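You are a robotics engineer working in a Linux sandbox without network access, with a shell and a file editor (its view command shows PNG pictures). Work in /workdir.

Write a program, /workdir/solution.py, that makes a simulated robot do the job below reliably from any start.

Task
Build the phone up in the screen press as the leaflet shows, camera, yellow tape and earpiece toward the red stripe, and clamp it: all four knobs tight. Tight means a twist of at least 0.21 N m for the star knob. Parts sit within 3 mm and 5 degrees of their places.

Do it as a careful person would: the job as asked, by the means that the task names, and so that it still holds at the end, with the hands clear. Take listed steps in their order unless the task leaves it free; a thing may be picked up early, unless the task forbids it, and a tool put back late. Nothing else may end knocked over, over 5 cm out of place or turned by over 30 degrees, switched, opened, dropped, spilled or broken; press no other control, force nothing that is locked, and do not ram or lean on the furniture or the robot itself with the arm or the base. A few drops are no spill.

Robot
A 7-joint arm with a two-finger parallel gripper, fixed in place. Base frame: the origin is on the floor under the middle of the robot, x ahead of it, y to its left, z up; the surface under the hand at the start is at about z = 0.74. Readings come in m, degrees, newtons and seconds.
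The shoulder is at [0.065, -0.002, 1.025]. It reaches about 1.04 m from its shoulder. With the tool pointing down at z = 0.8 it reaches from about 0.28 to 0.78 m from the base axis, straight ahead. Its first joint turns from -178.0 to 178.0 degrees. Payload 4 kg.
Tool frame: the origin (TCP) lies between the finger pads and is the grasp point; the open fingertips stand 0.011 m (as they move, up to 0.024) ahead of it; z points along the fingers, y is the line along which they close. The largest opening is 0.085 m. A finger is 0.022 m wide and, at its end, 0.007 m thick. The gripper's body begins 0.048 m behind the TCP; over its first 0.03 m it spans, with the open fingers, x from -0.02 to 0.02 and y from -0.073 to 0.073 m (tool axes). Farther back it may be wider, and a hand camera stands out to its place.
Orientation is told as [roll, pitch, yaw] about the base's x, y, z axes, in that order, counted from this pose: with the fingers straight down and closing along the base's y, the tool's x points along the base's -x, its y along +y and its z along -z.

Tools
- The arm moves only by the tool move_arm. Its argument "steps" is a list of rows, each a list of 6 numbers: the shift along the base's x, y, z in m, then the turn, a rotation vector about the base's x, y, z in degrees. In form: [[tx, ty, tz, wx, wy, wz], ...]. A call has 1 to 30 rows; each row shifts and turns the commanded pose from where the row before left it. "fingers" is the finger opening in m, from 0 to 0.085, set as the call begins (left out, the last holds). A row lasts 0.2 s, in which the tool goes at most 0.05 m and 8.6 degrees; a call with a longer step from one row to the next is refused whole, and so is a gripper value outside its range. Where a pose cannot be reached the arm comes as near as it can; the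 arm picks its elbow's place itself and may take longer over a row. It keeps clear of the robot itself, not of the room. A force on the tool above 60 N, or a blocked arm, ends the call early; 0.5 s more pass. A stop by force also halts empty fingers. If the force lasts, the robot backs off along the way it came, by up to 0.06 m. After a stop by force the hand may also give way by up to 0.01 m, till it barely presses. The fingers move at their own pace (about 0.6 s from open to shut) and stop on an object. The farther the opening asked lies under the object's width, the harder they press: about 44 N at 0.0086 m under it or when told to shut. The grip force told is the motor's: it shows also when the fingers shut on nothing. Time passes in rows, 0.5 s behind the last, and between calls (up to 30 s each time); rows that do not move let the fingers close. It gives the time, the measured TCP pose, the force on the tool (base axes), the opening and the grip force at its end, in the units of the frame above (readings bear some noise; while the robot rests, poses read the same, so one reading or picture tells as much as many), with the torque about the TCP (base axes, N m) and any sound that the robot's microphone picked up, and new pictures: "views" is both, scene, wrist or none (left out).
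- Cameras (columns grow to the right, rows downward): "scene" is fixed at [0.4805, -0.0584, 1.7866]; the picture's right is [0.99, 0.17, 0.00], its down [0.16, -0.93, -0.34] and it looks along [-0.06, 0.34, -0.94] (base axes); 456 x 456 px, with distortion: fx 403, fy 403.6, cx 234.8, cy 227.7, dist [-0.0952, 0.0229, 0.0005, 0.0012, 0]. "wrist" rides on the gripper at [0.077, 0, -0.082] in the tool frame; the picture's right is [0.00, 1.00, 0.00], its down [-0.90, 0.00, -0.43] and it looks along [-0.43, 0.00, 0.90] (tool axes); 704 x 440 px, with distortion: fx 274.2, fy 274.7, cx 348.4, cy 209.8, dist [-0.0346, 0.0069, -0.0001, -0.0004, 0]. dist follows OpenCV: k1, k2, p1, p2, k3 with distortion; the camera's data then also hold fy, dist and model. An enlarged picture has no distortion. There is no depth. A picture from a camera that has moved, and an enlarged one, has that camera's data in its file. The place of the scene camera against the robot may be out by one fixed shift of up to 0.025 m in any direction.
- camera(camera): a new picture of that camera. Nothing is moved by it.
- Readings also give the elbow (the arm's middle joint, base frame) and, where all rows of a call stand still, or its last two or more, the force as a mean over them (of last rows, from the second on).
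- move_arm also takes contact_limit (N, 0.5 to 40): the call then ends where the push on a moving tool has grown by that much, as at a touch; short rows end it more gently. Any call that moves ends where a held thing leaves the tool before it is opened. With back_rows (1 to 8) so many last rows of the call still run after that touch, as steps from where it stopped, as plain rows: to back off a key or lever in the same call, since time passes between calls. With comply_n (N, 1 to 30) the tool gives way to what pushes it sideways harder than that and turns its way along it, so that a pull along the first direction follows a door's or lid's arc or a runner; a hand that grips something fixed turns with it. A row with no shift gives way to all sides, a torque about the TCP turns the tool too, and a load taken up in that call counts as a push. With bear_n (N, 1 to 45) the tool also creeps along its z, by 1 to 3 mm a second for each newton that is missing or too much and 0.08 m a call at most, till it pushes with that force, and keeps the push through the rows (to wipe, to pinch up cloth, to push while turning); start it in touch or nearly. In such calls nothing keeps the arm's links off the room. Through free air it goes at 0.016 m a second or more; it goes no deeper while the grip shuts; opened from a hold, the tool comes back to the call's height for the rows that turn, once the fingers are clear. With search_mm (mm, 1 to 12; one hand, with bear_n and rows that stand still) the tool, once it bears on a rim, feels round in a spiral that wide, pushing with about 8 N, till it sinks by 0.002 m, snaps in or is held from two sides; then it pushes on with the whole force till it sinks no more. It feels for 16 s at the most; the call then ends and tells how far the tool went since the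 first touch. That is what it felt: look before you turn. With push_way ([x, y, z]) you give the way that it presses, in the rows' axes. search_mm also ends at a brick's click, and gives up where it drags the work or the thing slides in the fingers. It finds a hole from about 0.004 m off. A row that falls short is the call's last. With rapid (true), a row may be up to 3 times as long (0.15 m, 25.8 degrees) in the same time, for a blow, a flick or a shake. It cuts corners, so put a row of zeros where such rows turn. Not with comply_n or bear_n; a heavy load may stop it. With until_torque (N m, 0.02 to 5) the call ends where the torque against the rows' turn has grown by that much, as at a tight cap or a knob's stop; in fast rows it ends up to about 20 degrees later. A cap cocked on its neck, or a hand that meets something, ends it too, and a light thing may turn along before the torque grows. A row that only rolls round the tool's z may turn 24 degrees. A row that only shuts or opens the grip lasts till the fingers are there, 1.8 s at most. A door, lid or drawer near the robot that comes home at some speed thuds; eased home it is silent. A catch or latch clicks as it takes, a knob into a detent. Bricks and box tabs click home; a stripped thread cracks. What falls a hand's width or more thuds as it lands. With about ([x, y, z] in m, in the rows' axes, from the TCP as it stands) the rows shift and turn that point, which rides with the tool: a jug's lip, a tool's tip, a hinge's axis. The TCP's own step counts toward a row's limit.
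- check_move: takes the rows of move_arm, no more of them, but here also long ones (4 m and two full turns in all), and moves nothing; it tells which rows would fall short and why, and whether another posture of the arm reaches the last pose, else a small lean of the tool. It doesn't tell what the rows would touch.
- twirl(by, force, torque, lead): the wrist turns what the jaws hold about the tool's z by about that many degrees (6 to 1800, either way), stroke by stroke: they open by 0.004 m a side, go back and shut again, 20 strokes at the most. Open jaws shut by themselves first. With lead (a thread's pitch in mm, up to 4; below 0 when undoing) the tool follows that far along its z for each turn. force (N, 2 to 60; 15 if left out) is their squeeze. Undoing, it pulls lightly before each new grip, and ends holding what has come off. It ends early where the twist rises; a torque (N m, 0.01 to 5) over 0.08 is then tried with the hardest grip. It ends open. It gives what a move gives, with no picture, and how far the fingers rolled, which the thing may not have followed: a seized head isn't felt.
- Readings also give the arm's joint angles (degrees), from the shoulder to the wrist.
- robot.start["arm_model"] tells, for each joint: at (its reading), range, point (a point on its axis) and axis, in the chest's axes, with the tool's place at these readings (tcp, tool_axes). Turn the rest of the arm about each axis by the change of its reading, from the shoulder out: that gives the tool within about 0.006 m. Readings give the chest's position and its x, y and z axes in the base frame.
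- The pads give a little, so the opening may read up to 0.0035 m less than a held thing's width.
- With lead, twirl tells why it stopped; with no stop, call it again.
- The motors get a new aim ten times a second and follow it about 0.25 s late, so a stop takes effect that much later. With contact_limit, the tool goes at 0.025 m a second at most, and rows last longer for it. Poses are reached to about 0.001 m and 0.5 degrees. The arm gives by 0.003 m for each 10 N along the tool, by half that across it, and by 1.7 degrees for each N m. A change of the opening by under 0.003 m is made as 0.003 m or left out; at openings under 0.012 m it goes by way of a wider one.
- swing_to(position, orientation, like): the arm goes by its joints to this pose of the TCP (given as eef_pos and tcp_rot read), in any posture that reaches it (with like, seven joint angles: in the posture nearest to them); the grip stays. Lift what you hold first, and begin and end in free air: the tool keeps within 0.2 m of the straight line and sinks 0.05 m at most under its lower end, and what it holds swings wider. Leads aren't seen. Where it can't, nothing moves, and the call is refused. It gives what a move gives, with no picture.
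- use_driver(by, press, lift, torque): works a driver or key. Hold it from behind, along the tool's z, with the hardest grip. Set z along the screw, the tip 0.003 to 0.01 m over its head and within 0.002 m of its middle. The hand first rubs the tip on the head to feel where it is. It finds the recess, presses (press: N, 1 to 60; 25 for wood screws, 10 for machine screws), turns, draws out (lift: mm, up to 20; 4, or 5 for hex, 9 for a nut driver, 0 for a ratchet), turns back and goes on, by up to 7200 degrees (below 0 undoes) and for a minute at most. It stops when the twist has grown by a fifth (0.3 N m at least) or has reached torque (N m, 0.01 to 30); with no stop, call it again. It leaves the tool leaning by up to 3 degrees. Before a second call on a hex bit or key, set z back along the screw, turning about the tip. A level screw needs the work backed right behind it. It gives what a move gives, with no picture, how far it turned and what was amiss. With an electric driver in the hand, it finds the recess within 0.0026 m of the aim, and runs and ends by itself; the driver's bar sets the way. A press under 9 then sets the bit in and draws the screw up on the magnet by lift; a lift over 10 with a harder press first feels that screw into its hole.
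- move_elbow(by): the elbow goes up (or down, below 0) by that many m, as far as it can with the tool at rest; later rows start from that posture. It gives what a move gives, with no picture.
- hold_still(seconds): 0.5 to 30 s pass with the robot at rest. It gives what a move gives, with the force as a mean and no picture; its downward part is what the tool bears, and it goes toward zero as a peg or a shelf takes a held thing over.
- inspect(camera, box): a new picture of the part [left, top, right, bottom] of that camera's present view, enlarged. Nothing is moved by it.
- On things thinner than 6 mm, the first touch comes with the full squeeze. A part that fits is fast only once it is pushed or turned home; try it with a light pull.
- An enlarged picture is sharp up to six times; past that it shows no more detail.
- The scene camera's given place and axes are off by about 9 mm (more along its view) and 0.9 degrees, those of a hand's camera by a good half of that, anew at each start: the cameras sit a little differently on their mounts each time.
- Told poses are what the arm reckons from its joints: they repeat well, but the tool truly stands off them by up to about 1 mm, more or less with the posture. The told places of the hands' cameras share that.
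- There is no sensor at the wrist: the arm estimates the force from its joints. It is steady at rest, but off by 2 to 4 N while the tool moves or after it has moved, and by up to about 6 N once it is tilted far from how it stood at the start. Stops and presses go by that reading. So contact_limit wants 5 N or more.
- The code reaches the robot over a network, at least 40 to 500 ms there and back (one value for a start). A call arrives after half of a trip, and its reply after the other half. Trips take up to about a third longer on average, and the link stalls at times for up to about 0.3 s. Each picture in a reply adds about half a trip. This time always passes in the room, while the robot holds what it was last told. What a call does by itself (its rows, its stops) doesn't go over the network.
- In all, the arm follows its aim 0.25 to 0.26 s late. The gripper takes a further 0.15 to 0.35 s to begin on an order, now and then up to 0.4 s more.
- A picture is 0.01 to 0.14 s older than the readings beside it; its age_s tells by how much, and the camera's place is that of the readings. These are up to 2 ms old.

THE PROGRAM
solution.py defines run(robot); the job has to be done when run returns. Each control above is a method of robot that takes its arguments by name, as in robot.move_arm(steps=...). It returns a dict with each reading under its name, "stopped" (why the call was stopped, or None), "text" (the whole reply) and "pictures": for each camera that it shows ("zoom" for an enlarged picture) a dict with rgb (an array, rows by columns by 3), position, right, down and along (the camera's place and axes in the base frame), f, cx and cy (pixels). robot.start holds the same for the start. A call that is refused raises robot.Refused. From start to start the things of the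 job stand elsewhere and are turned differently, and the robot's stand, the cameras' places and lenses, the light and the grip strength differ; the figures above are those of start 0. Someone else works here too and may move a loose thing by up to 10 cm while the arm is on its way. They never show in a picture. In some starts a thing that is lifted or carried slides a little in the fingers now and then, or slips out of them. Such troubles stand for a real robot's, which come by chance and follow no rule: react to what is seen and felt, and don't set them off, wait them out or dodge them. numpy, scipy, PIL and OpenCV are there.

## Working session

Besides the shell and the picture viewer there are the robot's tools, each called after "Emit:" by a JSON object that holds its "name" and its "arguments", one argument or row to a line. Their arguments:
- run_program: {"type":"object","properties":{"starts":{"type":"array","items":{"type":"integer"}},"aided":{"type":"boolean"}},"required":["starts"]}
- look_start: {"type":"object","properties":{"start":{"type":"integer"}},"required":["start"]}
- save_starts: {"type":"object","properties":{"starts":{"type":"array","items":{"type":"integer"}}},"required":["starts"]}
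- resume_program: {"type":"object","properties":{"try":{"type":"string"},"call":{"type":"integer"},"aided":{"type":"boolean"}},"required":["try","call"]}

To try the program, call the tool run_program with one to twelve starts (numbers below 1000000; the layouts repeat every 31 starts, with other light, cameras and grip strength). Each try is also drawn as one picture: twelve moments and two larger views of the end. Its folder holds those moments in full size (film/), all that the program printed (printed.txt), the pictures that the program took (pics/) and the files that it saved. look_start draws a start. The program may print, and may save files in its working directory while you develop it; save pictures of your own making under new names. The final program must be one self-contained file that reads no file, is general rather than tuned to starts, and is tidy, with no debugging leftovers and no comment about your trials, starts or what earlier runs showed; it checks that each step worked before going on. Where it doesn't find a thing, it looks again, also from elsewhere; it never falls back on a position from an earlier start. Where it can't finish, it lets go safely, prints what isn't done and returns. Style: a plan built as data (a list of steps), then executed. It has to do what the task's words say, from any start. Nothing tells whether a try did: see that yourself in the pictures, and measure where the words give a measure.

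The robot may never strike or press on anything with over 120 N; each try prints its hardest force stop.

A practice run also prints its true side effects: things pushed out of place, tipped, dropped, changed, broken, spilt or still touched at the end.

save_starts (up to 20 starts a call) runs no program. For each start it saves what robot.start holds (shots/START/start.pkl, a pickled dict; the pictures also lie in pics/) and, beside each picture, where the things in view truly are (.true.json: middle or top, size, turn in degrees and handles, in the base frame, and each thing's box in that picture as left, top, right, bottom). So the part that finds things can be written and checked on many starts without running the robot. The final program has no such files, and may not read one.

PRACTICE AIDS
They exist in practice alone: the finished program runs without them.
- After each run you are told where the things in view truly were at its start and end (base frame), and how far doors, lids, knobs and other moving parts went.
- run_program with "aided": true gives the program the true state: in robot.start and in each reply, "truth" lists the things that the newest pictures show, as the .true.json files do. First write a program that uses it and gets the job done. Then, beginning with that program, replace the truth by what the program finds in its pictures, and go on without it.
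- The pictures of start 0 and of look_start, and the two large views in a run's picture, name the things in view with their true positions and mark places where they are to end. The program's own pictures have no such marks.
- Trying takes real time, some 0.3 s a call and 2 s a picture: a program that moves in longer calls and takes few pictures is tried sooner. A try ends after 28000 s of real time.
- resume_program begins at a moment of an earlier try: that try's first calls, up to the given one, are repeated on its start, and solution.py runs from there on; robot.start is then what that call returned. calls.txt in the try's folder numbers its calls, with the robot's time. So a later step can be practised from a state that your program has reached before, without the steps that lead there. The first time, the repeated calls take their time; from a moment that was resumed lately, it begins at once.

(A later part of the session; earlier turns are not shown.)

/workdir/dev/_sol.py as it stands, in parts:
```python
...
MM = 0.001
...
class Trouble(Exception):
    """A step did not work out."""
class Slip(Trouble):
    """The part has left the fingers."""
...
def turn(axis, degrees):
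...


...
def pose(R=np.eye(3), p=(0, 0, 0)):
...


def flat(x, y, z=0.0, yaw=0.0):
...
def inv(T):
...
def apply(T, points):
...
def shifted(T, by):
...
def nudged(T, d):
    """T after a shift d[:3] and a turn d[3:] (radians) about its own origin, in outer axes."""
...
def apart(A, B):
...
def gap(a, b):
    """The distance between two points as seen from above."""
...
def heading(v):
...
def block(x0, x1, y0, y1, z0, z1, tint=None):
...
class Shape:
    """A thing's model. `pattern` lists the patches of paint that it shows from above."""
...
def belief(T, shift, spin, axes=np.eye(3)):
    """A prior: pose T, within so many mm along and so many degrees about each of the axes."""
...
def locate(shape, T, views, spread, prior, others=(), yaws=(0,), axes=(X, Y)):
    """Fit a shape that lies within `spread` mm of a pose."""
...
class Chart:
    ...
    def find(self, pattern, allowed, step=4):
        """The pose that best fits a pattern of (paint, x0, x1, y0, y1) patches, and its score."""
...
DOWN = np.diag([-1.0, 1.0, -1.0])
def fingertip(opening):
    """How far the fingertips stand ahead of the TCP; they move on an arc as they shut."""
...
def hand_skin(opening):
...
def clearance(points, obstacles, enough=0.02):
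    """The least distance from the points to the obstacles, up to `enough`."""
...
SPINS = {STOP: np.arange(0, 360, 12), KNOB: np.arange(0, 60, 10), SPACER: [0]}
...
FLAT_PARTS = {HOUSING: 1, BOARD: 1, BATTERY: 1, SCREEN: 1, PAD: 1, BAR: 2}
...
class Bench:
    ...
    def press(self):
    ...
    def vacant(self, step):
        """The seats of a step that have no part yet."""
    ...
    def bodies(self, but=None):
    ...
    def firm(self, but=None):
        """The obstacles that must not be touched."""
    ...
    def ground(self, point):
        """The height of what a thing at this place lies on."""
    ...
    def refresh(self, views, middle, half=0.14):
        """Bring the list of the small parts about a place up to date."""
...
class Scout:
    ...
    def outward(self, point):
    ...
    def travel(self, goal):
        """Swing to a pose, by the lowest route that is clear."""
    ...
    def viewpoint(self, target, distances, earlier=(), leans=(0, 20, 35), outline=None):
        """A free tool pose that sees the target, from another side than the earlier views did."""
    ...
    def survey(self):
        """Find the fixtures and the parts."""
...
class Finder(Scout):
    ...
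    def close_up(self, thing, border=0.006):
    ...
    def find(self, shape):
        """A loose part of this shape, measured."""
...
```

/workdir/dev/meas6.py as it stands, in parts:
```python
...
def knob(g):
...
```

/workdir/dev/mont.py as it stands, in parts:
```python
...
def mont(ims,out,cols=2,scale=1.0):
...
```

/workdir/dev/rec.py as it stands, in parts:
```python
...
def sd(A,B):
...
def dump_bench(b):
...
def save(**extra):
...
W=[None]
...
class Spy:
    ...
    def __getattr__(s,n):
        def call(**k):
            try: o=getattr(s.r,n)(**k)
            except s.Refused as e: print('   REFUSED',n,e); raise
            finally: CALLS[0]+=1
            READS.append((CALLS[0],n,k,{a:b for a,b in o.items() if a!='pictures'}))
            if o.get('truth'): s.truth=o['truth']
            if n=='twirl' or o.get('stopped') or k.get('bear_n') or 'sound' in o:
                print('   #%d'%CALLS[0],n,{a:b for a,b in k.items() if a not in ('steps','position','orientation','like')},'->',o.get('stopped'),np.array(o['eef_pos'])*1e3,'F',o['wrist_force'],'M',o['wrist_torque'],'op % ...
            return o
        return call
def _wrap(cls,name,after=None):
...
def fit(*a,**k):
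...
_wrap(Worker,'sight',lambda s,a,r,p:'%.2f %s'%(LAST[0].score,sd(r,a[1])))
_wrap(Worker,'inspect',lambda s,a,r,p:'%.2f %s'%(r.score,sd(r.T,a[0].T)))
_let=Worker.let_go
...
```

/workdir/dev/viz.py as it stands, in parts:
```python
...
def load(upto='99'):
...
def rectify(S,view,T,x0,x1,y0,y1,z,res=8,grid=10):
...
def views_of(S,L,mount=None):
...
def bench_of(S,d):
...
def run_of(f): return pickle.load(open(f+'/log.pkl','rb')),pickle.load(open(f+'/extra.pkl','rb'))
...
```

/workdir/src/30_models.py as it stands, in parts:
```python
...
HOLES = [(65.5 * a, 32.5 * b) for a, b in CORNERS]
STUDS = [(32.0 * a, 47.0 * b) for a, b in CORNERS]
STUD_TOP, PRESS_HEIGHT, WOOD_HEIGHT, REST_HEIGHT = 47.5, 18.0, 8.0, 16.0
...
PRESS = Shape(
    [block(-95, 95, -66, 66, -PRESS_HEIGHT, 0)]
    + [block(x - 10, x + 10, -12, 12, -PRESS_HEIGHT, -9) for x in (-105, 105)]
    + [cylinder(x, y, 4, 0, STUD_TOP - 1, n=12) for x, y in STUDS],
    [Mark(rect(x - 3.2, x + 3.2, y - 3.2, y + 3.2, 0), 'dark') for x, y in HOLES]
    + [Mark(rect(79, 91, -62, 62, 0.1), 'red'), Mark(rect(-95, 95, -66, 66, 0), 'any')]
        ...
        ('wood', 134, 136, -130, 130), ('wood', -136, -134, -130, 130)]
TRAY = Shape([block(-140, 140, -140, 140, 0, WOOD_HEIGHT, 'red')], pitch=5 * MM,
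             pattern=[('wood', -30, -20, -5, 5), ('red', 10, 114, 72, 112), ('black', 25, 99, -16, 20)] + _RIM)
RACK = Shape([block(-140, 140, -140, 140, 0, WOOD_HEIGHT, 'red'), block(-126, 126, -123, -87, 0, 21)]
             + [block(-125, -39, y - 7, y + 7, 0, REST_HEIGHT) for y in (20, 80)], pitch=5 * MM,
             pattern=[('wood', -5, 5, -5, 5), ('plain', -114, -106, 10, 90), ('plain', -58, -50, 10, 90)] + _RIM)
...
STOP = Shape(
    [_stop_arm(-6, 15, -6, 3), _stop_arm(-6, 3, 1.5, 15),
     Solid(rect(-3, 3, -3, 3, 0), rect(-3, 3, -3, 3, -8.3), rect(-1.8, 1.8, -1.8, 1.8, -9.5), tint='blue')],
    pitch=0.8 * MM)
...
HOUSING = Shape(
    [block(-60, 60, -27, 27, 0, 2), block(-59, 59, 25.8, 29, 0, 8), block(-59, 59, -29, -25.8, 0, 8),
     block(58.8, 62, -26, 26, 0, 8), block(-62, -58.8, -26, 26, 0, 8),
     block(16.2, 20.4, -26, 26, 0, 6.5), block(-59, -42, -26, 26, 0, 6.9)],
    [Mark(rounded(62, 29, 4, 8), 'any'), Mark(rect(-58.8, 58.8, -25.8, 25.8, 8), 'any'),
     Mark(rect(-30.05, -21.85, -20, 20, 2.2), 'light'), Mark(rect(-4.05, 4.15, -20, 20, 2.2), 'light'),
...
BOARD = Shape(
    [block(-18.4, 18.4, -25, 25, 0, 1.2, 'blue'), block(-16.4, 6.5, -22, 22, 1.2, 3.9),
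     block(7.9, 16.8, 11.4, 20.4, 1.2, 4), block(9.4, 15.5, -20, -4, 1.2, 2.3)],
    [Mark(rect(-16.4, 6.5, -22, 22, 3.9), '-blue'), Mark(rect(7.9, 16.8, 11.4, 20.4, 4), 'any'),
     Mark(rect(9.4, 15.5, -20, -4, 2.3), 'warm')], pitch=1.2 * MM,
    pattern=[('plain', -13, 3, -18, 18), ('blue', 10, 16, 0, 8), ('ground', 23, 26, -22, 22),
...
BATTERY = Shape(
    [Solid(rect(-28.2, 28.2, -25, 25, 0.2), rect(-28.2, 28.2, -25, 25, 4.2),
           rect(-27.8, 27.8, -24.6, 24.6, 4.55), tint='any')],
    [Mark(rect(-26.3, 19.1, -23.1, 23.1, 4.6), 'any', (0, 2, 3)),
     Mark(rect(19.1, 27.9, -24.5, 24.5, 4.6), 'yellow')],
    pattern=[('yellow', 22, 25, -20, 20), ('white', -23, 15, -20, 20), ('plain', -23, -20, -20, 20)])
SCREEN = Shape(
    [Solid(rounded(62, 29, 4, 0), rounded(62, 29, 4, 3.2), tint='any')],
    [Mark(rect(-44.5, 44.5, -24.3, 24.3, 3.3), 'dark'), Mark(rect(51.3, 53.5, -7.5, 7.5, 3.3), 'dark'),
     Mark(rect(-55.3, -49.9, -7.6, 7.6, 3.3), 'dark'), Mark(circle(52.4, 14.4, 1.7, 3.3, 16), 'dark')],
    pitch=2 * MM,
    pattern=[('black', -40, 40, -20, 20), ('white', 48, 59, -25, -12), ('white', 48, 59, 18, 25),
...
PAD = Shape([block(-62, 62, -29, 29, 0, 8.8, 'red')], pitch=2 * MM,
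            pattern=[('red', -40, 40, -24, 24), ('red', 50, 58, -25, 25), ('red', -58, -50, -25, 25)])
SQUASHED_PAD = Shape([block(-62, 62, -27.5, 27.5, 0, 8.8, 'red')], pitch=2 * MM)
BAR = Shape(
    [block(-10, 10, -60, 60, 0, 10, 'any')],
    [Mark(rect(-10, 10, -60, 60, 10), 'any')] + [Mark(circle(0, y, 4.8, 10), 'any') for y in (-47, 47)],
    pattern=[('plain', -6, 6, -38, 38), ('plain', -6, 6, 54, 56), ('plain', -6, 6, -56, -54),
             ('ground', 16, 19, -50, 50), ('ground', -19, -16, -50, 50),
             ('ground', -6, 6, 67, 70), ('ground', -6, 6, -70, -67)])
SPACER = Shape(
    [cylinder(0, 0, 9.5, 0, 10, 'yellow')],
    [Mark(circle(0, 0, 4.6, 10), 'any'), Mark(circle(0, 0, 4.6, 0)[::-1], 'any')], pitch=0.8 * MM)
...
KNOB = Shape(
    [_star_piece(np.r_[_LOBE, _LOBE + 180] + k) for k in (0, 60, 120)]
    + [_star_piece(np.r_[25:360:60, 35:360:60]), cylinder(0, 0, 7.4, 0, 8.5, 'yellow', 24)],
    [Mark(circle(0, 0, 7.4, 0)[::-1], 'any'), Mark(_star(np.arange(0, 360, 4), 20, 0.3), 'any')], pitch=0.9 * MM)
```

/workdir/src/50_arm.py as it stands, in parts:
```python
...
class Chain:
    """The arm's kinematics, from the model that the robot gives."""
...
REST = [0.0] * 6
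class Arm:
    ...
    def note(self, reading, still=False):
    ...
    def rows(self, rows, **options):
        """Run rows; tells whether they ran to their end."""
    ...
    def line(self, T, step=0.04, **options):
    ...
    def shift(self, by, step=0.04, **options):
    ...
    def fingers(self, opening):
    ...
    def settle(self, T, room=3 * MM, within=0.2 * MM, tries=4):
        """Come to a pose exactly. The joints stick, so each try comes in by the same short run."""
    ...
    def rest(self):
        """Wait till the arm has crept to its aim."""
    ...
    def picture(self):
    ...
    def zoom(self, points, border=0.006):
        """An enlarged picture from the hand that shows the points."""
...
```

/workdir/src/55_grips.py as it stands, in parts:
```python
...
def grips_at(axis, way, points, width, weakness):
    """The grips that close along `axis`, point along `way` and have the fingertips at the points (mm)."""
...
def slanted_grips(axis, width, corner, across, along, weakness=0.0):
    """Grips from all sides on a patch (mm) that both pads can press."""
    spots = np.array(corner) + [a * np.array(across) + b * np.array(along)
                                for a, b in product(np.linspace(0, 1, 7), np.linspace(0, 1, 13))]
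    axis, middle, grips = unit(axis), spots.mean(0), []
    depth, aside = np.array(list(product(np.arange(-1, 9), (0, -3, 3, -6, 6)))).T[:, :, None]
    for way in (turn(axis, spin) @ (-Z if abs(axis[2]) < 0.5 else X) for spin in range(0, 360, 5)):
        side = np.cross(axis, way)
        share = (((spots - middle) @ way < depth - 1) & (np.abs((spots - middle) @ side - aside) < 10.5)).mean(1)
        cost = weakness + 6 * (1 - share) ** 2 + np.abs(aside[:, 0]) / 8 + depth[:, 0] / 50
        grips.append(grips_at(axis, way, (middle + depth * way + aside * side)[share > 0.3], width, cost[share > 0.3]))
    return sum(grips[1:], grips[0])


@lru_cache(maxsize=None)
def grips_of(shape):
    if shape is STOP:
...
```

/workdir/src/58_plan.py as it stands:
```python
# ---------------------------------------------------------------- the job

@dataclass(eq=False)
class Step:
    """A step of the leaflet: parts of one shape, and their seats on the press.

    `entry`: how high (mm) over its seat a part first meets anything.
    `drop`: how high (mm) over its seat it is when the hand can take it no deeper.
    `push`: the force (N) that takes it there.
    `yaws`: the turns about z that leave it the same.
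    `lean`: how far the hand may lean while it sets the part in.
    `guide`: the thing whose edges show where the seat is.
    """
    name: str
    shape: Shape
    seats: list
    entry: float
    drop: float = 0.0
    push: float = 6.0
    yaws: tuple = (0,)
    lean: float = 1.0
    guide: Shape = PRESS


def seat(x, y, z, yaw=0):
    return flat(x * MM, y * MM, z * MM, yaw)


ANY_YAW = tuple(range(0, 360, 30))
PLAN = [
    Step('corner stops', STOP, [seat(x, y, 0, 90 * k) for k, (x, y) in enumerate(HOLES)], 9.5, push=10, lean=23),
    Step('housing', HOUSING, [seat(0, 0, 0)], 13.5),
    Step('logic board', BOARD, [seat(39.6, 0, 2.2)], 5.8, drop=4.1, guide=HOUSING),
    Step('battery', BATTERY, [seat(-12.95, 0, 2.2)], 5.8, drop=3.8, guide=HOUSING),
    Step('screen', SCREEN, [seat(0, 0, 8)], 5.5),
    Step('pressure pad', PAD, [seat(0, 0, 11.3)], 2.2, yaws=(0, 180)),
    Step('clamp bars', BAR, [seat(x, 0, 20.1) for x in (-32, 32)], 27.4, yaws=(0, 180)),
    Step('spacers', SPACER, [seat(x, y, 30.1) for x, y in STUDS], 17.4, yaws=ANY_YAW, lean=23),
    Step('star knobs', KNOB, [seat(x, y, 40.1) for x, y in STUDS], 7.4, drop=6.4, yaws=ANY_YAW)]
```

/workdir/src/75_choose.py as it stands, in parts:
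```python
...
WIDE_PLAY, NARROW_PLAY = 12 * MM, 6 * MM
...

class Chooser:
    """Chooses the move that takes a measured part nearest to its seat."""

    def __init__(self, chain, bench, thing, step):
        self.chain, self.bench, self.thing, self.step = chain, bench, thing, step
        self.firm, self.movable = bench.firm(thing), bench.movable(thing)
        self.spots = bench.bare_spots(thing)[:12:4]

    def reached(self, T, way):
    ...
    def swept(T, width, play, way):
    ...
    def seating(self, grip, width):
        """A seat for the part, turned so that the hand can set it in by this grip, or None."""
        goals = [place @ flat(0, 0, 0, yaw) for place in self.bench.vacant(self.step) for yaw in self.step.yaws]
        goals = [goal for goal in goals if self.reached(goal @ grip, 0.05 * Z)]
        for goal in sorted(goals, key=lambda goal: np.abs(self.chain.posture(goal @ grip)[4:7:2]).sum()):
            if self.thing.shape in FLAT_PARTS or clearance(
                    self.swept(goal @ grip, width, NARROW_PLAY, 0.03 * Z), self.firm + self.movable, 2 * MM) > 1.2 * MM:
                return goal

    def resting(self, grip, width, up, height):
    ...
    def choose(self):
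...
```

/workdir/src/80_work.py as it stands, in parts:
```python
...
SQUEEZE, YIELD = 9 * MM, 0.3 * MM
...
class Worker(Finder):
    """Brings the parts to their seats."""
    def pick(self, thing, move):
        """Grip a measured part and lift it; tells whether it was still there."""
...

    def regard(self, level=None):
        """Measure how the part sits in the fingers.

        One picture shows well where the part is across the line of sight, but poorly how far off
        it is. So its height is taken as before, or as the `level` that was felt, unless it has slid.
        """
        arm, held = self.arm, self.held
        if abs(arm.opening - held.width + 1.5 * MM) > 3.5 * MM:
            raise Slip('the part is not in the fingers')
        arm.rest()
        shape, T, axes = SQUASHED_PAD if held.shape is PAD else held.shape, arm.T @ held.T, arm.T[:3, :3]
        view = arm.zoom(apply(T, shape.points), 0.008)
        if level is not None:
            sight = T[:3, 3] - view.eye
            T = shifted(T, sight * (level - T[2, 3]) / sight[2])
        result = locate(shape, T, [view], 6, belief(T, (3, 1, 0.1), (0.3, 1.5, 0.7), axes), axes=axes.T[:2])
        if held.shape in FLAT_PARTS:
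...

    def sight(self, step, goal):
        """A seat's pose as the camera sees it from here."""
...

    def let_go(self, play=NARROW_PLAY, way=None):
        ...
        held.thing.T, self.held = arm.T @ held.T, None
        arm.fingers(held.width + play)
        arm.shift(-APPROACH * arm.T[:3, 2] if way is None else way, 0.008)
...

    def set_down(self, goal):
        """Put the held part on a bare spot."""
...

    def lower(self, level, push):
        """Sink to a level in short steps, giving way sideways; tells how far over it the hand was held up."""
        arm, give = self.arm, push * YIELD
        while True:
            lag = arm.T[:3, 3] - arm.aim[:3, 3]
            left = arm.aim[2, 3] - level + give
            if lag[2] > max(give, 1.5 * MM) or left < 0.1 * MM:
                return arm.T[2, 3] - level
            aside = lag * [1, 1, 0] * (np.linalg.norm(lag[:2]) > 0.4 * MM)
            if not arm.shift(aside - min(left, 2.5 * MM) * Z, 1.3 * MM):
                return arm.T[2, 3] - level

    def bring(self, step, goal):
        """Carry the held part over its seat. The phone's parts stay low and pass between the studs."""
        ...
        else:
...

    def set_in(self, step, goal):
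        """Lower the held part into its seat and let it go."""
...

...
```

```bash
cd /workdir && python3 dev/v1.py runs/023_start2 3 60 70 80 90 100 109 62 72 82 && cp dev/m.png dev/m1.png && python3 - <<'E'
import sys; sys.path.insert(0,'/workdir/dev')
from viz import *
S=load('89'); np.set_printoptions(suppress=True,precision=2,linewidth=170)
L,E=run_of('/workdir/runs/023_start2')
b=bench_of(S,E['bench']); Tt=b.fixtures[S.TRAY]
b0=bench_of(S,L[15]['bench'])
for t in b0.loose[:7]: print(np.round((S.inv(Tt)@t.T)[:3,3]*1e3,1),S.heading((S.inv(Tt)@t.T)[:3,0]))
for i,l in enumerate(L):
    if 'cx' in l['pic'] and 'dist' in l['pic'] and i>90: print(i,l['tag'],np.round(S.apply(S.inv(Tt),l['pic']['position'])*1e3))
E
```

```text
[ 62.6 -90.   16. ] -1.0059709362613898
[-84.7 -58.1  16. ] -1.5059709362352869
[-85.5  52.5  16. ] 2.4940290635616806
[61.9  2.3 16. ] 178.99402906373862
[62.6 93.  16. ] 179.994029063687
[453.3   3.3  16. ] 175.9940290638978
[506.9  -0.5  16. ] -4.005970936102172
93 examine_flat [148. 126. 213.]
103 examine_flat [519.  68. 214.]
112 examine_flat [434. -58. 214.]
121 examine_small [ 328. -186.  160.]
130 examine_small [547. -16. 168.]
139 examine_small [583. 154. 159.]
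148 examine_small [723.  23. 160.]
157 examine_small [357.  28. 159.]
161  [466.   7. 212.]
162 examine_small [448.  31. 160.]
166  [466.   7. 211.]
167 examine_small [448.  31. 160.]
171  [465.   6. 211.]
172 examine_small [448.  31. 160.]
```

View /workdir/dev/m1.png

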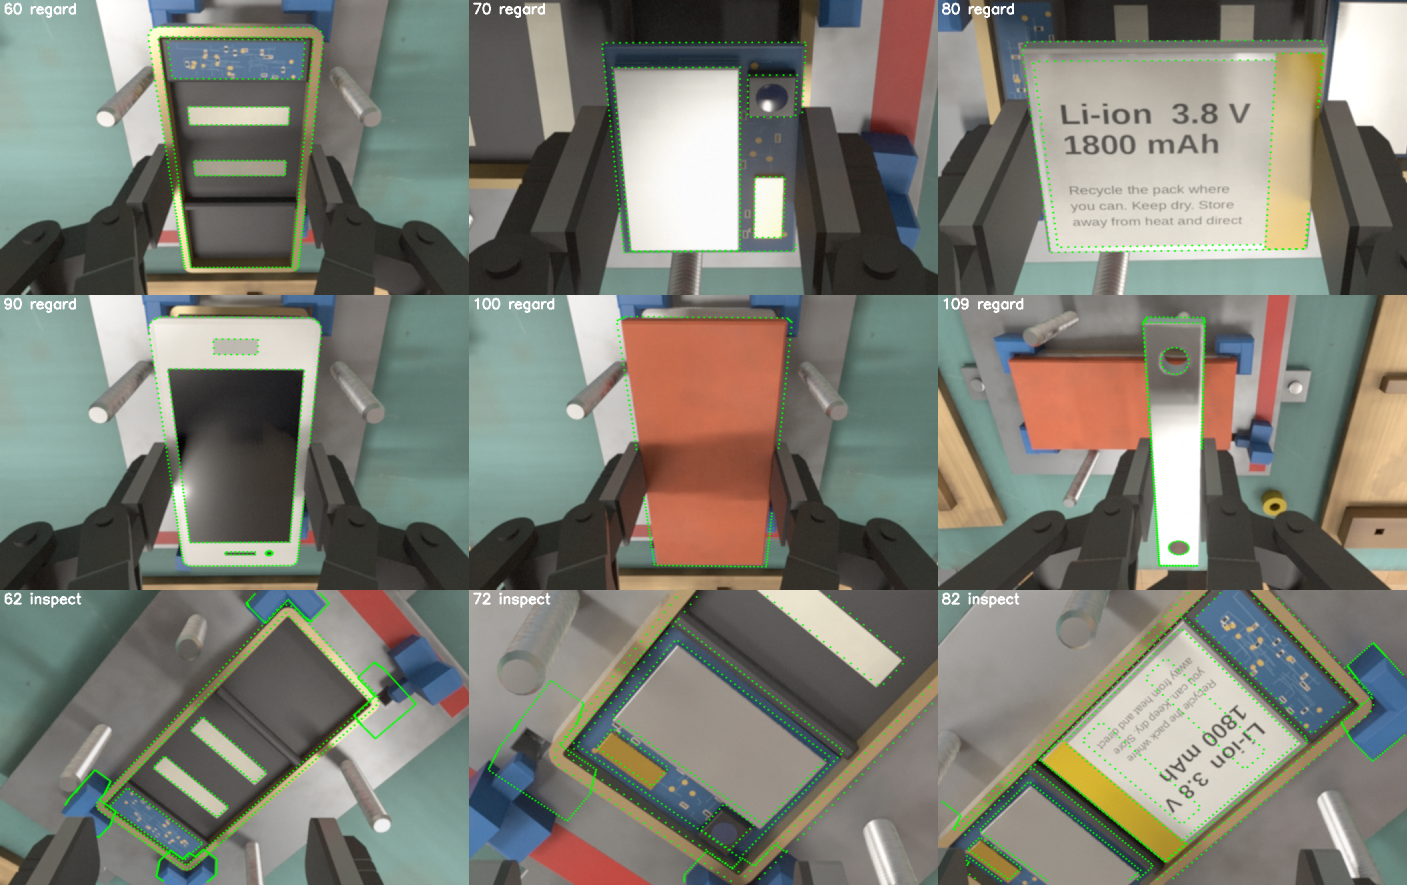

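```bash
cd /workdir && python3 - <<'E'
import sys; sys.path.insert(0,'/workdir/dev')
from viz import *
S=load('89'); np.set_printoptions(suppress=True,precision=2,linewidth=170)
L,E=run_of('/workdir/runs/023_start2')
b=bench_of(S,E['bench']); Tt=b.fixtures[S.TRAY]
ims=[rectify(S,v,Tt,-150,150,-150,150,16,2.3,20) for v in views_of(S,[L[93],L[83]])]
mont(ims,'dev/m.png',2)
E
ls runs/023_start2/pics | tail -3
```

```text
924_zoom.png
929_zoom.json
929_zoom.png
```

View /workdir/dev/m.png

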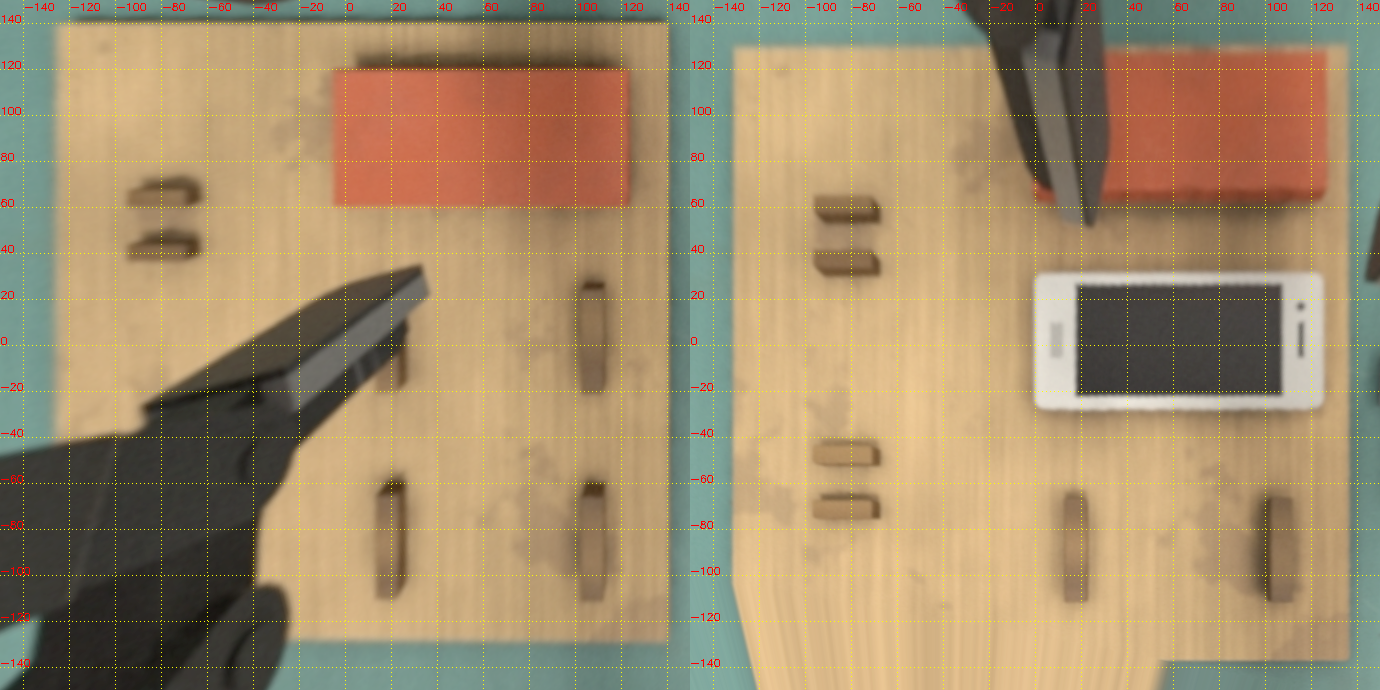

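```bash
cd /workdir && python3 - <<'E'
import json,glob,numpy as np
for n in range(20):
    tr=[]
    for f in glob.glob('shots/%d/pics/*.true.json'%n):
        d=json.load(open(f)); tr+= d if isinstance(d,list) else d.get('things',d)
    by={}
    for t in tr: by.setdefault(t['name'],t)
    if n==0: print(tr[0]); print(set(by))
    if 'gold phone housing' not in by: continue
    h=by['gold phone housing']; key=[k for k in h if 'turn' in k][0]; a=np.radians(h[key]); R=np.array([[np.cos(a),np.sin(a)],[-np.sin(a),np.cos(a)]])
    print(n,[tuple(np.round(R@(np.array(by[k]['middle'][:2])-h['middle'][:2])*1e3).astype(int).tolist()) if k in by else None for k in ('blue logic board','flat phone battery','new phone screen','orange pressure pad')],[k for k in by if k not in ('blue logic board','flat phone battery','new phone screen','orange pressure pad','gold phone housing','blue corner stop','clamp bar','yellow spacer','star knob','press leaflet')])
E
python3 - <<'E'
import sys; sys.path.insert(0,'/workdir/dev')
from viz import *
ims=[]
for n in range(20):
    im=cv2.imread(glob.glob('/workdir/shots/%d/pics/*scene.png'%n)[0])[...,::-1].copy(); cv2.putText(im,str(n),(5,30),0,1,(255,255,255),2); ims.append(cv2.resize(im,None,fx=.8,fy=.8,interpolation=cv2.INTER_AREA))
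mont(ims,'/workdir/dev/m.png',5)
E
```

```text
{'name': 'gold phone housing', 'centre': [0.224, 0.453, 0.76], 'size': [0.124, 0.058, 0.008], 'yaw': -53.0, 'tilt': 0, 'foot_top_z': [0.756, 0.764], 'box': [362, 87, 456, 172]}
{'gold phone housing', 'orange pressure pad', 'star knob', 'blue corner stop', 'new phone screen', 'flat phone battery', 'clamp bar', 'yellow spacer', 'blue logic board'}Traceback (most recent call last):
  File "<stdin>", line 10, in <module>
IndexError: list index out of range
```

View /workdir/dev/m.png

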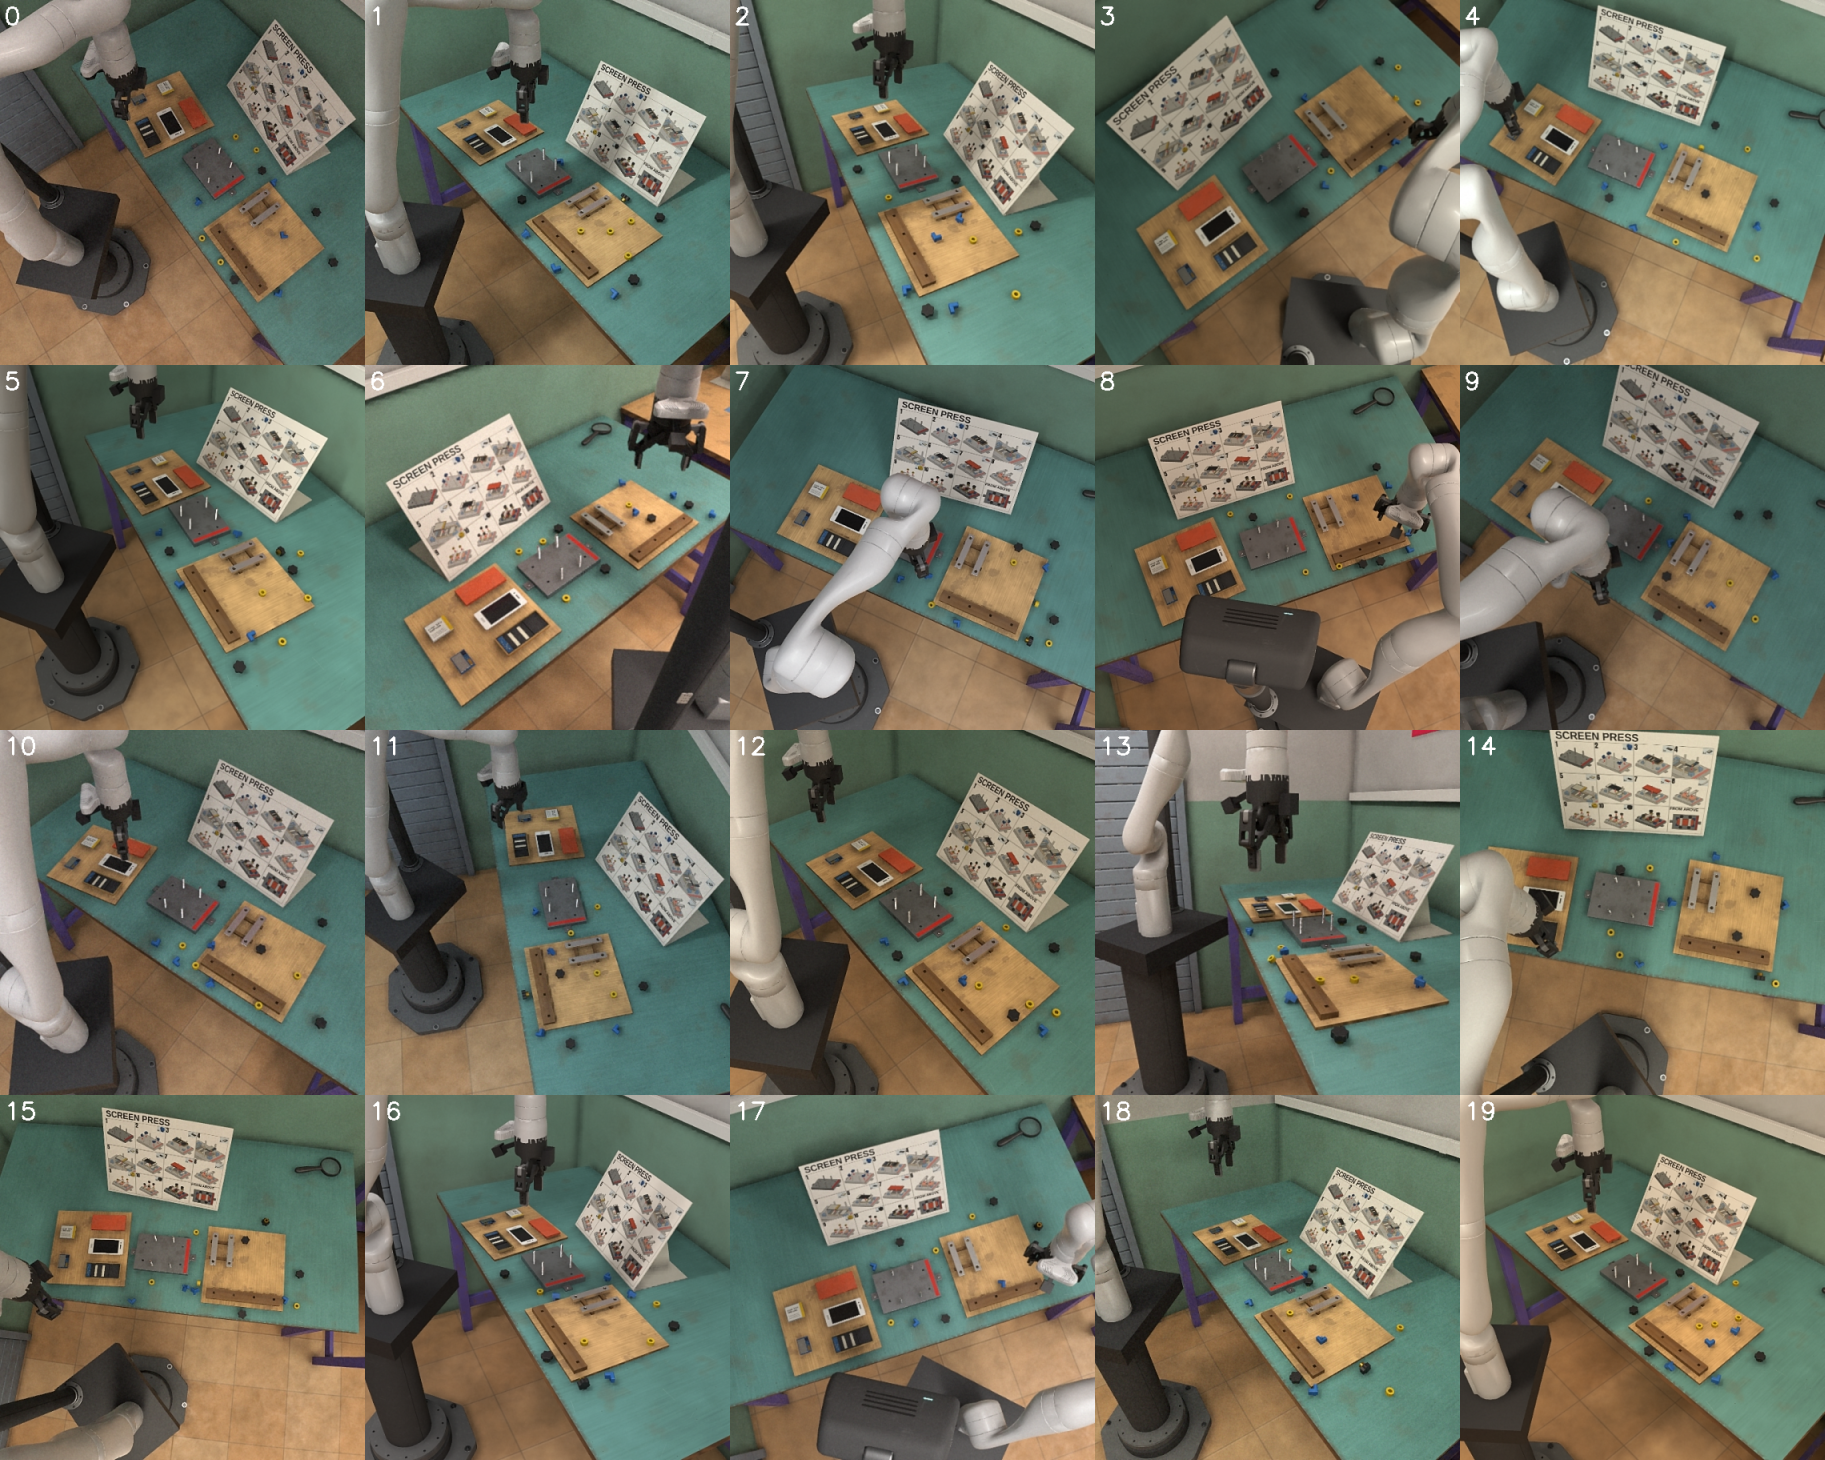

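```bash
cd /workdir && python3 - <<'E'
p='src/30_models.py'; s=open(p).read()
s=s.replace('''TRAY = Shape([block(-140, 140, -140, 140, 0, WOOD_HEIGHT, 'red')], pitch=5 * MM,
''','''TRAY = Shape([block(-140, 140, -140, 140, 0, WOOD_HEIGHT, 'red')]
             + [block(x - 5, x + 5, y - 23, y + 23, 0, REST_HEIGHT) for x in (18, 106) for y in (-89, 2, 93)]
             + [block(-96, -72, y - 4, y + 4, 0, REST_HEIGHT) for y in (-70, -46, 40, 64)], pitch=5 * MM,
''')
open(p,'w').write(s)

p='src/55_grips.py'; s=open(p).read()
a=s.index("@lru_cache(maxsize=None)\ndef grips_of")
s=s[:a]+'''def edge_grips(axis, width, length, top, deepest=-6.5, middle=0.0, weakness=0.0):
    """Grips from above on two edges (mm) of a flat part. The deeper, the farther it can slide and still be held."""
    spots = [(aside, tips) for aside in (0, 6, -6, 14, -14, 26, -26, 40, -40) for tips in np.arange(top - 1.5, deepest - 0.1, -0.5)
             if abs(aside) < length / 2 - 6]
    points = np.array([(middle + aside) * np.abs(np.cross(axis, Z)) + tips * Z for aside, tips in spots])
    cost = np.array([weakness + abs(aside) / 10 + abs(top - tips - 11.5) / 2 for aside, tips in spots])
    some = [grips_at(axis, turn(axis, lean) @ -Z, points, width, cost + abs(lean) / 5) for lean in (0, -15, 15)]
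    return sum(some[1:], some[0])


@lru_cache(maxsize=None)
def grips_of(shape):
    if shape is STOP:
        return (slanted_grips(Y, 21, (-6, 4.5, 0), (9, 0, 0), (0, 0, 12))
                + slanted_grips(X, 21, (4.5, -6, 0), (0, 9, 0), (0, 0, 12))
                + slanted_grips((1, -1, 0), 29.7, (4.5, 4.5, 0), (0, 0, 0), (0, 0, 12), 0.5)
                + slanted_grips(Z, 23, (-1.8, -1.8, 2), (3.6, 0, 0), (0, 3.6, 0), 3))
    if shape is SPACER:
        return sum((slanted_grips(turn(Z, spin) @ X, 19, (0, 0, 0), (0, 0, 0), (0, 0, 10))
                    for spin in range(0, 180, 15)), slanted_grips(Z, 10, (-6, -6, 5), (12, 0, 0), (0, 12, 0), 1))
    if shape is KNOB:
        some = [slanted_grips(turn(Z, spin) @ X, 28.5, (0, 0, 9), (0, 0, 0), (0, 0, 10.5)) for spin in range(0, 180, 30)]
        return sum(some[1:], some[0])
    if shape is BOARD:
        return (edge_grips(X, 36.8, 50, 1.2) + edge_grips(Y, 50, 36.8, 1.2, weakness=0.5)
                + edge_grips(Y, 44, 23, 3.9, 1.7, -5))
    if shape is BATTERY:
        return edge_grips(X, 56.4, 50, 4.5) + edge_grips(Y, 50, 56.4, 4.5, weakness=0.5)
    half_x, half_y, top = shape.points.max(0) / MM
    return edge_grips(X, 2 * half_x, 2 * half_y, top) if shape is BAR else edge_grips(Y, 2 * half_y, 2 * half_x, top)


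'''
s=s.replace("+ depth[:, 0] / 50","+ np.abs(depth[:, 0] - 7) / 10")
s=s.replace("np.arange(-1, 9)","np.arange(-1, 10)")
open(p,'w').write(s)

open('src/58_plan.py','w').write('''# ---------------------------------------------------------------- the job

@dataclass(eq=False)
class Fitting:
    """A step of the leaflet: parts of one shape, and their seats on the press.

    `entry`: how high (mm) over its seat a part first meets anything.
    `thread`: how much (mm) of that way it is screwed.
    `push`: the force (N) that takes it down.
    `yaws`: the turns about z that leave it the same.
    `lean`: how far the hand may lean while it sets the part in.
    `guide`: the thing whose edges show where the seat is.
    """
    name: str
    shape: Shape
    seats: list
    entry: float
    thread: float = 0.0
    push: float = 6.0
    yaws: tuple = (0,)
    lean: float = 16.0
    guide: Shape = PRESS


@dataclass(eq=False)
class Clamping:
    """The knobs are turned by `turn` degrees at a time, crosswise, till each holds against `torque` (N m)."""
    name: str
    knobs: Fitting
    turn: float
    torque: float


def seat(x, y, z, yaw=0):
    return flat(x * MM, y * MM, z * MM, yaw)


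ANY_YAW, LEAD = tuple(range(0, 360, 30)), 1.25
KNOBS = Fitting('star knobs', KNOB, [seat(x, y, 40.1) for x, y in STUDS], 7.4, thread=6.4, push=4, yaws=ANY_YAW, lean=1)
PLAN = [
    Fitting('corner stops', STOP, [seat(x, y, 0, 90 * k) for k, (x, y) in enumerate(HOLES)], 9.5, push=10, lean=23),
    Fitting('housing', HOUSING, [seat(0, 0, 0)], 13.5),
    Fitting('logic board', BOARD, [seat(39.6, 0, 2.2)], 5.8, guide=HOUSING),
    Fitting('battery', BATTERY, [seat(-12.95, 0, 2.2)], 5.8, guide=HOUSING),
    Fitting('screen', SCREEN, [seat(0, 0, 8)], 5.5),
    Fitting('pressure pad', PAD, [seat(0, 0, 11.3)], 2.2, yaws=(0, 180)),
    Fitting('clamp bars', BAR, [seat(x, 0, 20.1) for x in (-32, 32)], 27.4, yaws=(0, 180)),
    Fitting('spacers', SPACER, [seat(x, y, 30.1) for x, y in STUDS], 17.4, yaws=ANY_YAW, lean=23),
    KNOBS,
    Clamping('clamp', KNOBS, turn=140, torque=0.4)]


''')

p='src/75_choose.py'; s=open(p).read()
s=s.replace('''class Chooser:''','''def headroom(T, openings, obstacles):
    """How far a tool pose must be raised for the hand to be clear of the obstacles."""
    points = apply(T, np.vstack([hand_skin(opening) for opening in openings]))
    return next((by for by in np.arange(0, 20, 0.5) * MM if clearance(points + by * Z, obstacles, MM) > 0.7 * MM), np.inf)


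class Chooser:''')
s=s.replace('''            if self.thing.shape in FLAT_PARTS or clearance(
                    self.swept(goal @ grip, width, NARROW_PLAY, 0.03 * Z), self.firm + self.movable, 2 * MM) > 1.2 * MM:
                return goal
''','''            if self.thing.shape in FLAT_PARTS:
                if headroom(goal @ grip, (width, width + NARROW_PLAY), self.firm) < min(self.step.entry + 9, 15) * MM:
                    return goal
            elif clearance(self.swept(goal @ grip, width, NARROW_PLAY, 0.03 * Z), self.firm + self.movable, 2 * MM) > 1.2 * MM:
                return goal
''')
open(p,'w').write(s)

p='src/80_work.py'; s=open(p).read()
a=s.index("    def regard("); b=s.index("    def sight(")
s=s[:a]+'''    def regard(self):
        """Measure how the part sits in the fingers; tells how far it has moved in them.

        One picture shows well where a small part is across the line of sight, but poorly how far
        off it is. So its height is taken as before, unless it has slid.
        """
        arm, held = self.arm, self.held
        if abs(arm.opening - held.width + 1.5 * MM) > 3.5 * MM:
            raise Slip('the part is not in the fingers')
        arm.rest()
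        shape = SQUASHED_PAD if held.shape is PAD else held.shape
        view = arm.zoom(apply(arm.T @ held.T, shape.points), 0.012)
        T, axes = arm.T @ held.T, arm.T[:3, :3]
        if held.shape in FLAT_PARTS:
            result = max((locate(shape, nudged(T, np.r_[0, 0, -sunk * MM, axes[:, 1] * np.radians(tip)]), [view], 9,
                                 belief(T, (9, 2, 9), (2, 15, 2), axes), axes=axes.T[:2])
                          for sunk in (0, 4) for tip in (0, -5, 5)), key=lambda result: result.score)
        else:
            result = locate(shape, T, [view], 8, belief(T, (3, 1, 0.1), (0.3, 1.5, 0.7), axes), axes=axes.T[:2])
            if abs((result.T - T)[:3, 3] @ axes[:, 0]) > 1 * MM or result.score < 0.45:
                result = fit(shape, result.T, [view], (2, 1, 0.6, 0.4), belief(T, (1.2, 1, 1.2), (0.3, 2, 0.7), axes))
        if result.score < 0.3:
            raise Trouble('the part does not sit in the fingers as it should')
        held.T = inv(arm.T) @ result.T
        return apart(result.T, T)[0]

'''+s[b:]
s=s.replace("arm.fingers(held.width + play)","arm.fingers(max(held.width + play, arm.opening))")
a=s.index("    def lower("); b=s.index("    def bring(")
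s=s[:a]+'''    def lower(self, level, push):
        """Sink to a level in short steps, giving way to a sloping rim; tells how far over it the hand was held up."""
        arm, give = self.arm, push * YIELD
        while True:
            lag = arm.T[:3, 3] - arm.aim[:3, 3]
            left = arm.aim[2, 3] - level + give
            if lag[2] > max(give, 2 * MM) or left < 0.1 * MM:
                return arm.T[2, 3] - level
            aside = lag * [1, 1, 0] * (lag[2] > 1.2 * MM)
            if not arm.shift(aside - min(left, 2.5 * MM) * Z, 1.3 * MM):
                return arm.T[2, 3] - level

'''+s[b:]
a=s.index("    def set_in(")
s=s[:a]+'''    def line_up(self, step, goal):
        """Hold the part right over its seat; tells the tool's pose at the seat and how high it must stay over that."""
        arm, held = self.arm, self.held
        for count in range(5):
            self.regard()
            T = self.sight(step, goal) @ inv(held.T)
            drop = step.thread * MM
            if held.shape in FLAT_PARTS:
                drop = headroom(T, (arm.opening, held.width + NARROW_PLAY), self.bench.firm())
            if drop == np.inf:
                raise Trouble('the hand has no room at the seat')
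            over = shifted(T, max((step.entry + 3.5) * MM, drop) * Z)
            if count == 4 or (count and gap(over[:3, 3], arm.T[:3, 3]) < 0.3 * MM and apart(over, arm.T)[0] < MM):
                return T, drop
            arm.settle(over)

    def set_in(self, step, goal):
        """Lower the held part into its seat and let it go."""
        arm, held = self.arm, self.held
        self.bring(step, goal)
        for attempt in range(4):
            T, drop = self.line_up(step, goal)
            level, allowed = T[2, 3] + drop, max(0.4 * (step.entry * MM - drop), 2.5 * MM)
            short = self.lower(level, step.push if drop <= step.thread * MM else 0)
            if self.regard() > 1 * MM:
                short = np.inf
            elif short > allowed and attempt:
                arm.rows([REST] * 3, bear_n=step.push, search_mm=3)
                short = arm.T[2, 3] - level
            if short < allowed:
                break
            arm.shift(Z * (T[2, 3] + (step.entry + 6) * MM - arm.aim[2, 3]), 0.004)
        else:
            raise Trouble('the part does not go into its seat')
        if step.thread:
            self.twirl((step.thread - 0.8) / LEAD * 360, 0.08)
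        self.let_go(way=0.04 * Z)

    def twirl(self, degrees, torque):
        """Screw a knob down; tells whether the twist rose to the torque, and how far the fingers rolled."""
        arm = self.arm
        reading = arm.note(arm.robot.twirl(by=float(np.clip(degrees, 6, 1800)), force=15, torque=torque, lead=LEAD))
        arm.aim = arm.T
        return 'twist' in str(reading['stopped']), abs(reading.get('fingers rolled', degrees))

    def inspect(self, thing, step, goal):
        """Look at a part that was set in; tells whether it sits in its seat."""
        bench, shape, views = self.bench, thing.shape, []
        thing.T = goal
        for count in range(1, 5):
            self.travel(self.viewpoint(thing.middle, (0.19, 0.23), views))
            views.append(self.close_up(thing))
            if count > 1:
                spins = SPINS[KNOB] if shape is KNOB else (0,)
                result = max((locate(shape, shifted(goal, lift * MM * Z), views, 3, belief(goal, (3, 3, 3), (5, 5, 60 if shape is KNOB else 3)),
                                     bench.bodies(), spins) for lift in (0, 3)), key=lambda result: result.score)
                aimed = goal @ flat(0, 0, 0, heading((inv(goal) @ result.T)[:3, 0]) if step.yaws is ANY_YAW else 0)
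                off = np.linalg.norm(apply(result.T, shape.points) - apply(aimed, shape.points), axis=1).max()
                self.seen = result, off
                if result.score > 0.5 and off < 3 * MM:
                    thing.T = shifted(aimed, Z * (result.T - goal)[2, 3] * (shape is KNOB))
                    return True
        return False

    def advance(self, step):
        """Take one part of a step to its seat, or to where it can be gripped better."""
        bench = self.bench
        thing = self.find(step.shape)
        move = Chooser(self.arm.chain, bench, thing, step).choose()
        if not self.pick(thing, move):
            raise Trouble('the part is not where it was')
        if not move.final:
            return self.set_down(move.goal)
        self.set_in(step, move.goal)
        bench.built.append(thing)
        if not self.inspect(thing, step, move.goal):
            bench.built.remove(thing)
            bench.loose.append(thing)
            raise Trouble('the part does not sit in its seat')

    def recover(self):
        """Get the hand free after trouble, and look where the part has got to."""
        arm, bench = self.arm, self.bench
        thing = self.let_go(way=0.05 * Z)
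        place = apply(thing.T, thing.shape.middle)
        if thing.shape in FLAT_PARTS:
            thing.T = shifted(thing.T, Z * (bench.ground(place) - thing.T[2, 3]))
            bench.loose.append(thing)
        else:
            self.travel(self.viewpoint(np.r_[place[:2], bench.level], (0.28, 0.24)))
            bench.refresh([arm.picture()], place, 0.22)

    def fit_parts(self, step):
        troubles = 0
        while self.bench.vacant(step):
            try:
                self.advance(step)
            except Trouble as trouble:
                print(f'{step.name}: {trouble}')
                troubles += 1
                if troubles > 5:
                    raise
                if self.held:
                    self.recover()

    def turn_knob(self, knob, degrees, torque):
        """Turn a knob that sits on its stud; tells whether it held against the torque."""
        arm = self.arm
        T = pose(turn(Z, heading(self.outward(knob.middle)) - 90) @ DOWN, apply(knob.T, [0, 0, 5 * MM + fingertip(0.0285)]))
        arm.fingers(0.042)
        self.travel(shifted(T, 0.03 * Z))
        arm.line(T, 0.005, contact_limit=10)
        if apart(arm.T, T)[0] > 3 * MM:
            arm.shift(0.03 * Z)
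            raise Trouble('the fingers met something on their way to the knob')
        held, rolled = self.twirl(degrees, torque)
        arm.shift(0.03 * Z, 0.01)
        return held and rolled < 25

    def clamp(self, step):
        bench = self.bench
        seats = [bench.press @ step.knobs.seats[k] for k in (0, 2, 1, 3)]
        knobs = [min(bench.built, key=lambda thing: (thing.shape is not KNOB, apart(thing.T, T)[0])) for T in seats]
        turns = [step.turn + max((knob.T - T)[2, 3] / MM - 0.8, 0) / LEAD * 360 for knob, T in zip(knobs, seats)]
        for _ in range(12):
            if all([self.turn_knob(knob, degrees, step.torque) for knob, degrees in zip(knobs, turns)]):
                return
            turns = [step.turn] * 4
        raise Trouble('the knobs do not get tight')

    def do(self, step):
        {Fitting: self.fit_parts, Clamping: self.clamp}[type(step)](step)


'''
open(p,'w').write(s)

p='dev/rec.py'; s=open(p).read()
s=s.replace("""_wrap(Worker,'inspect',lambda s,a,r,p:'%.2f %s'%(r.score,sd(r.T,a[0].T)))""","""_wrap(Worker,'inspect',lambda s,a,r,p:'%s %.2f off %.1f %s'%(r,s.seen[0].score,s.seen[1]*1e3,sd(s.seen[0].T,a[2])))""")
s=s.replace("""o['text'].split('\\nt:')[0][:300] if n=='twirl' or k.get('search_mm') else '')""","""{a:b for a,b in o.items() if a in ('fingers rolled','strokes')} or '')""")
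open(p,'w').write(s)
E
cat > dev/t4.py <<'E'
def run(robot):
    w=W[0]=Worker(Spy(robot)); t0=_time.time()
    try:
        w.survey()
        for step in PLAN:
            print('==',step.name); w.do(step)
        print('DONE')
    except Trouble as e:
        print('TROUBLE',e)
    except Exception:
        import traceback; print('CRASH',traceback.format_exc())
    finally:
        print('t',w.arm.reading['t'],'real',_time.time()-t0,'cpu',_time.process_time())
        save(bench=dump_bench(w.bench),mount=w.arm.mount)
        print('\n'*3000)
E
dev/build.sh dev/rec.py dev/t4.py && python3 - <<'E'
import sys,time; sys.path.insert(0,'/workdir/dev')
from viz import *
S=load('89'); np.set_printoptions(suppress=True,precision=2,linewidth=170)
L,E=run_of('/workdir/runs/023_start2'); ch=S.Chain(pickle.load(open('/workdir/shots/2/start.pkl','rb')))
for k,st in ((17,0),(56,1),(66,2),(76,3),(86,4),(96,5),(106,6),(124,7),(160,8)):
    b=bench_of(S,L[k]['bench']); b.spots=E['bench']['spots']; b.shoulder=ch.shoulder; step=S.PLAN[st]
    t=[t for t in b.loose if t.shape is step.shape and t.measured][0]; t0=time.time()
    m=S.Chooser(ch,b,t,step).choose(); print(step.name,len(S.grips_of(t.shape).widths),m.width,m.play,S.apply(m.grip,[0,0,S.fingertip(m.width)])*1e3,m.grip[:3,2],S.headroom(m.goal@m.grip,(m.width,m.width+.006),b.firm()),'%.1fs'%(time.time()-t0))
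E
```

```text
2085 solution.py
corner stops 28886 0.021 0.012 [-1.5  4.5  2. ] [ 0.  0. -1.] 0.0 3.1s
housing 1458 0.058 0.012 [ 0.   0.  -3.5] [ 0.  0. -1.] 0.0045000000000000005 0.4s
logic board 636 0.0368 0.012 [ 0.   0.  -6.3] [ 0.  0. -1.] 0.013000000000000001 0.4s
battery 1200 0.0564 0.012 [ 0.   0.  -6.5] [ 0.  0. -1.] 0.012 0.4s
screen 918 0.058 0.012 [ 0.   0.  -6.3] [ 0.  0. -1.] 0.0075 0.4s
pressure pad 1512 0.058 0.012 [ 0.   0.  -2.7] [ 0.  0. -1.] 0.0035 0.3s
clamp bars 1674 0.02 0.012 [ 0.   0.  -1.5] [ 0.  0. -1.] 0.0025 0.4s
spacers 95418 0.019 0.012 [0. 0. 2.] [ 0.  0. -1.] 0.0 3.1s
star knobs 44064 0.0285 0.012 [0.   0.   7.25] [ 0.  0. -1.] 0.0 1.2s
```

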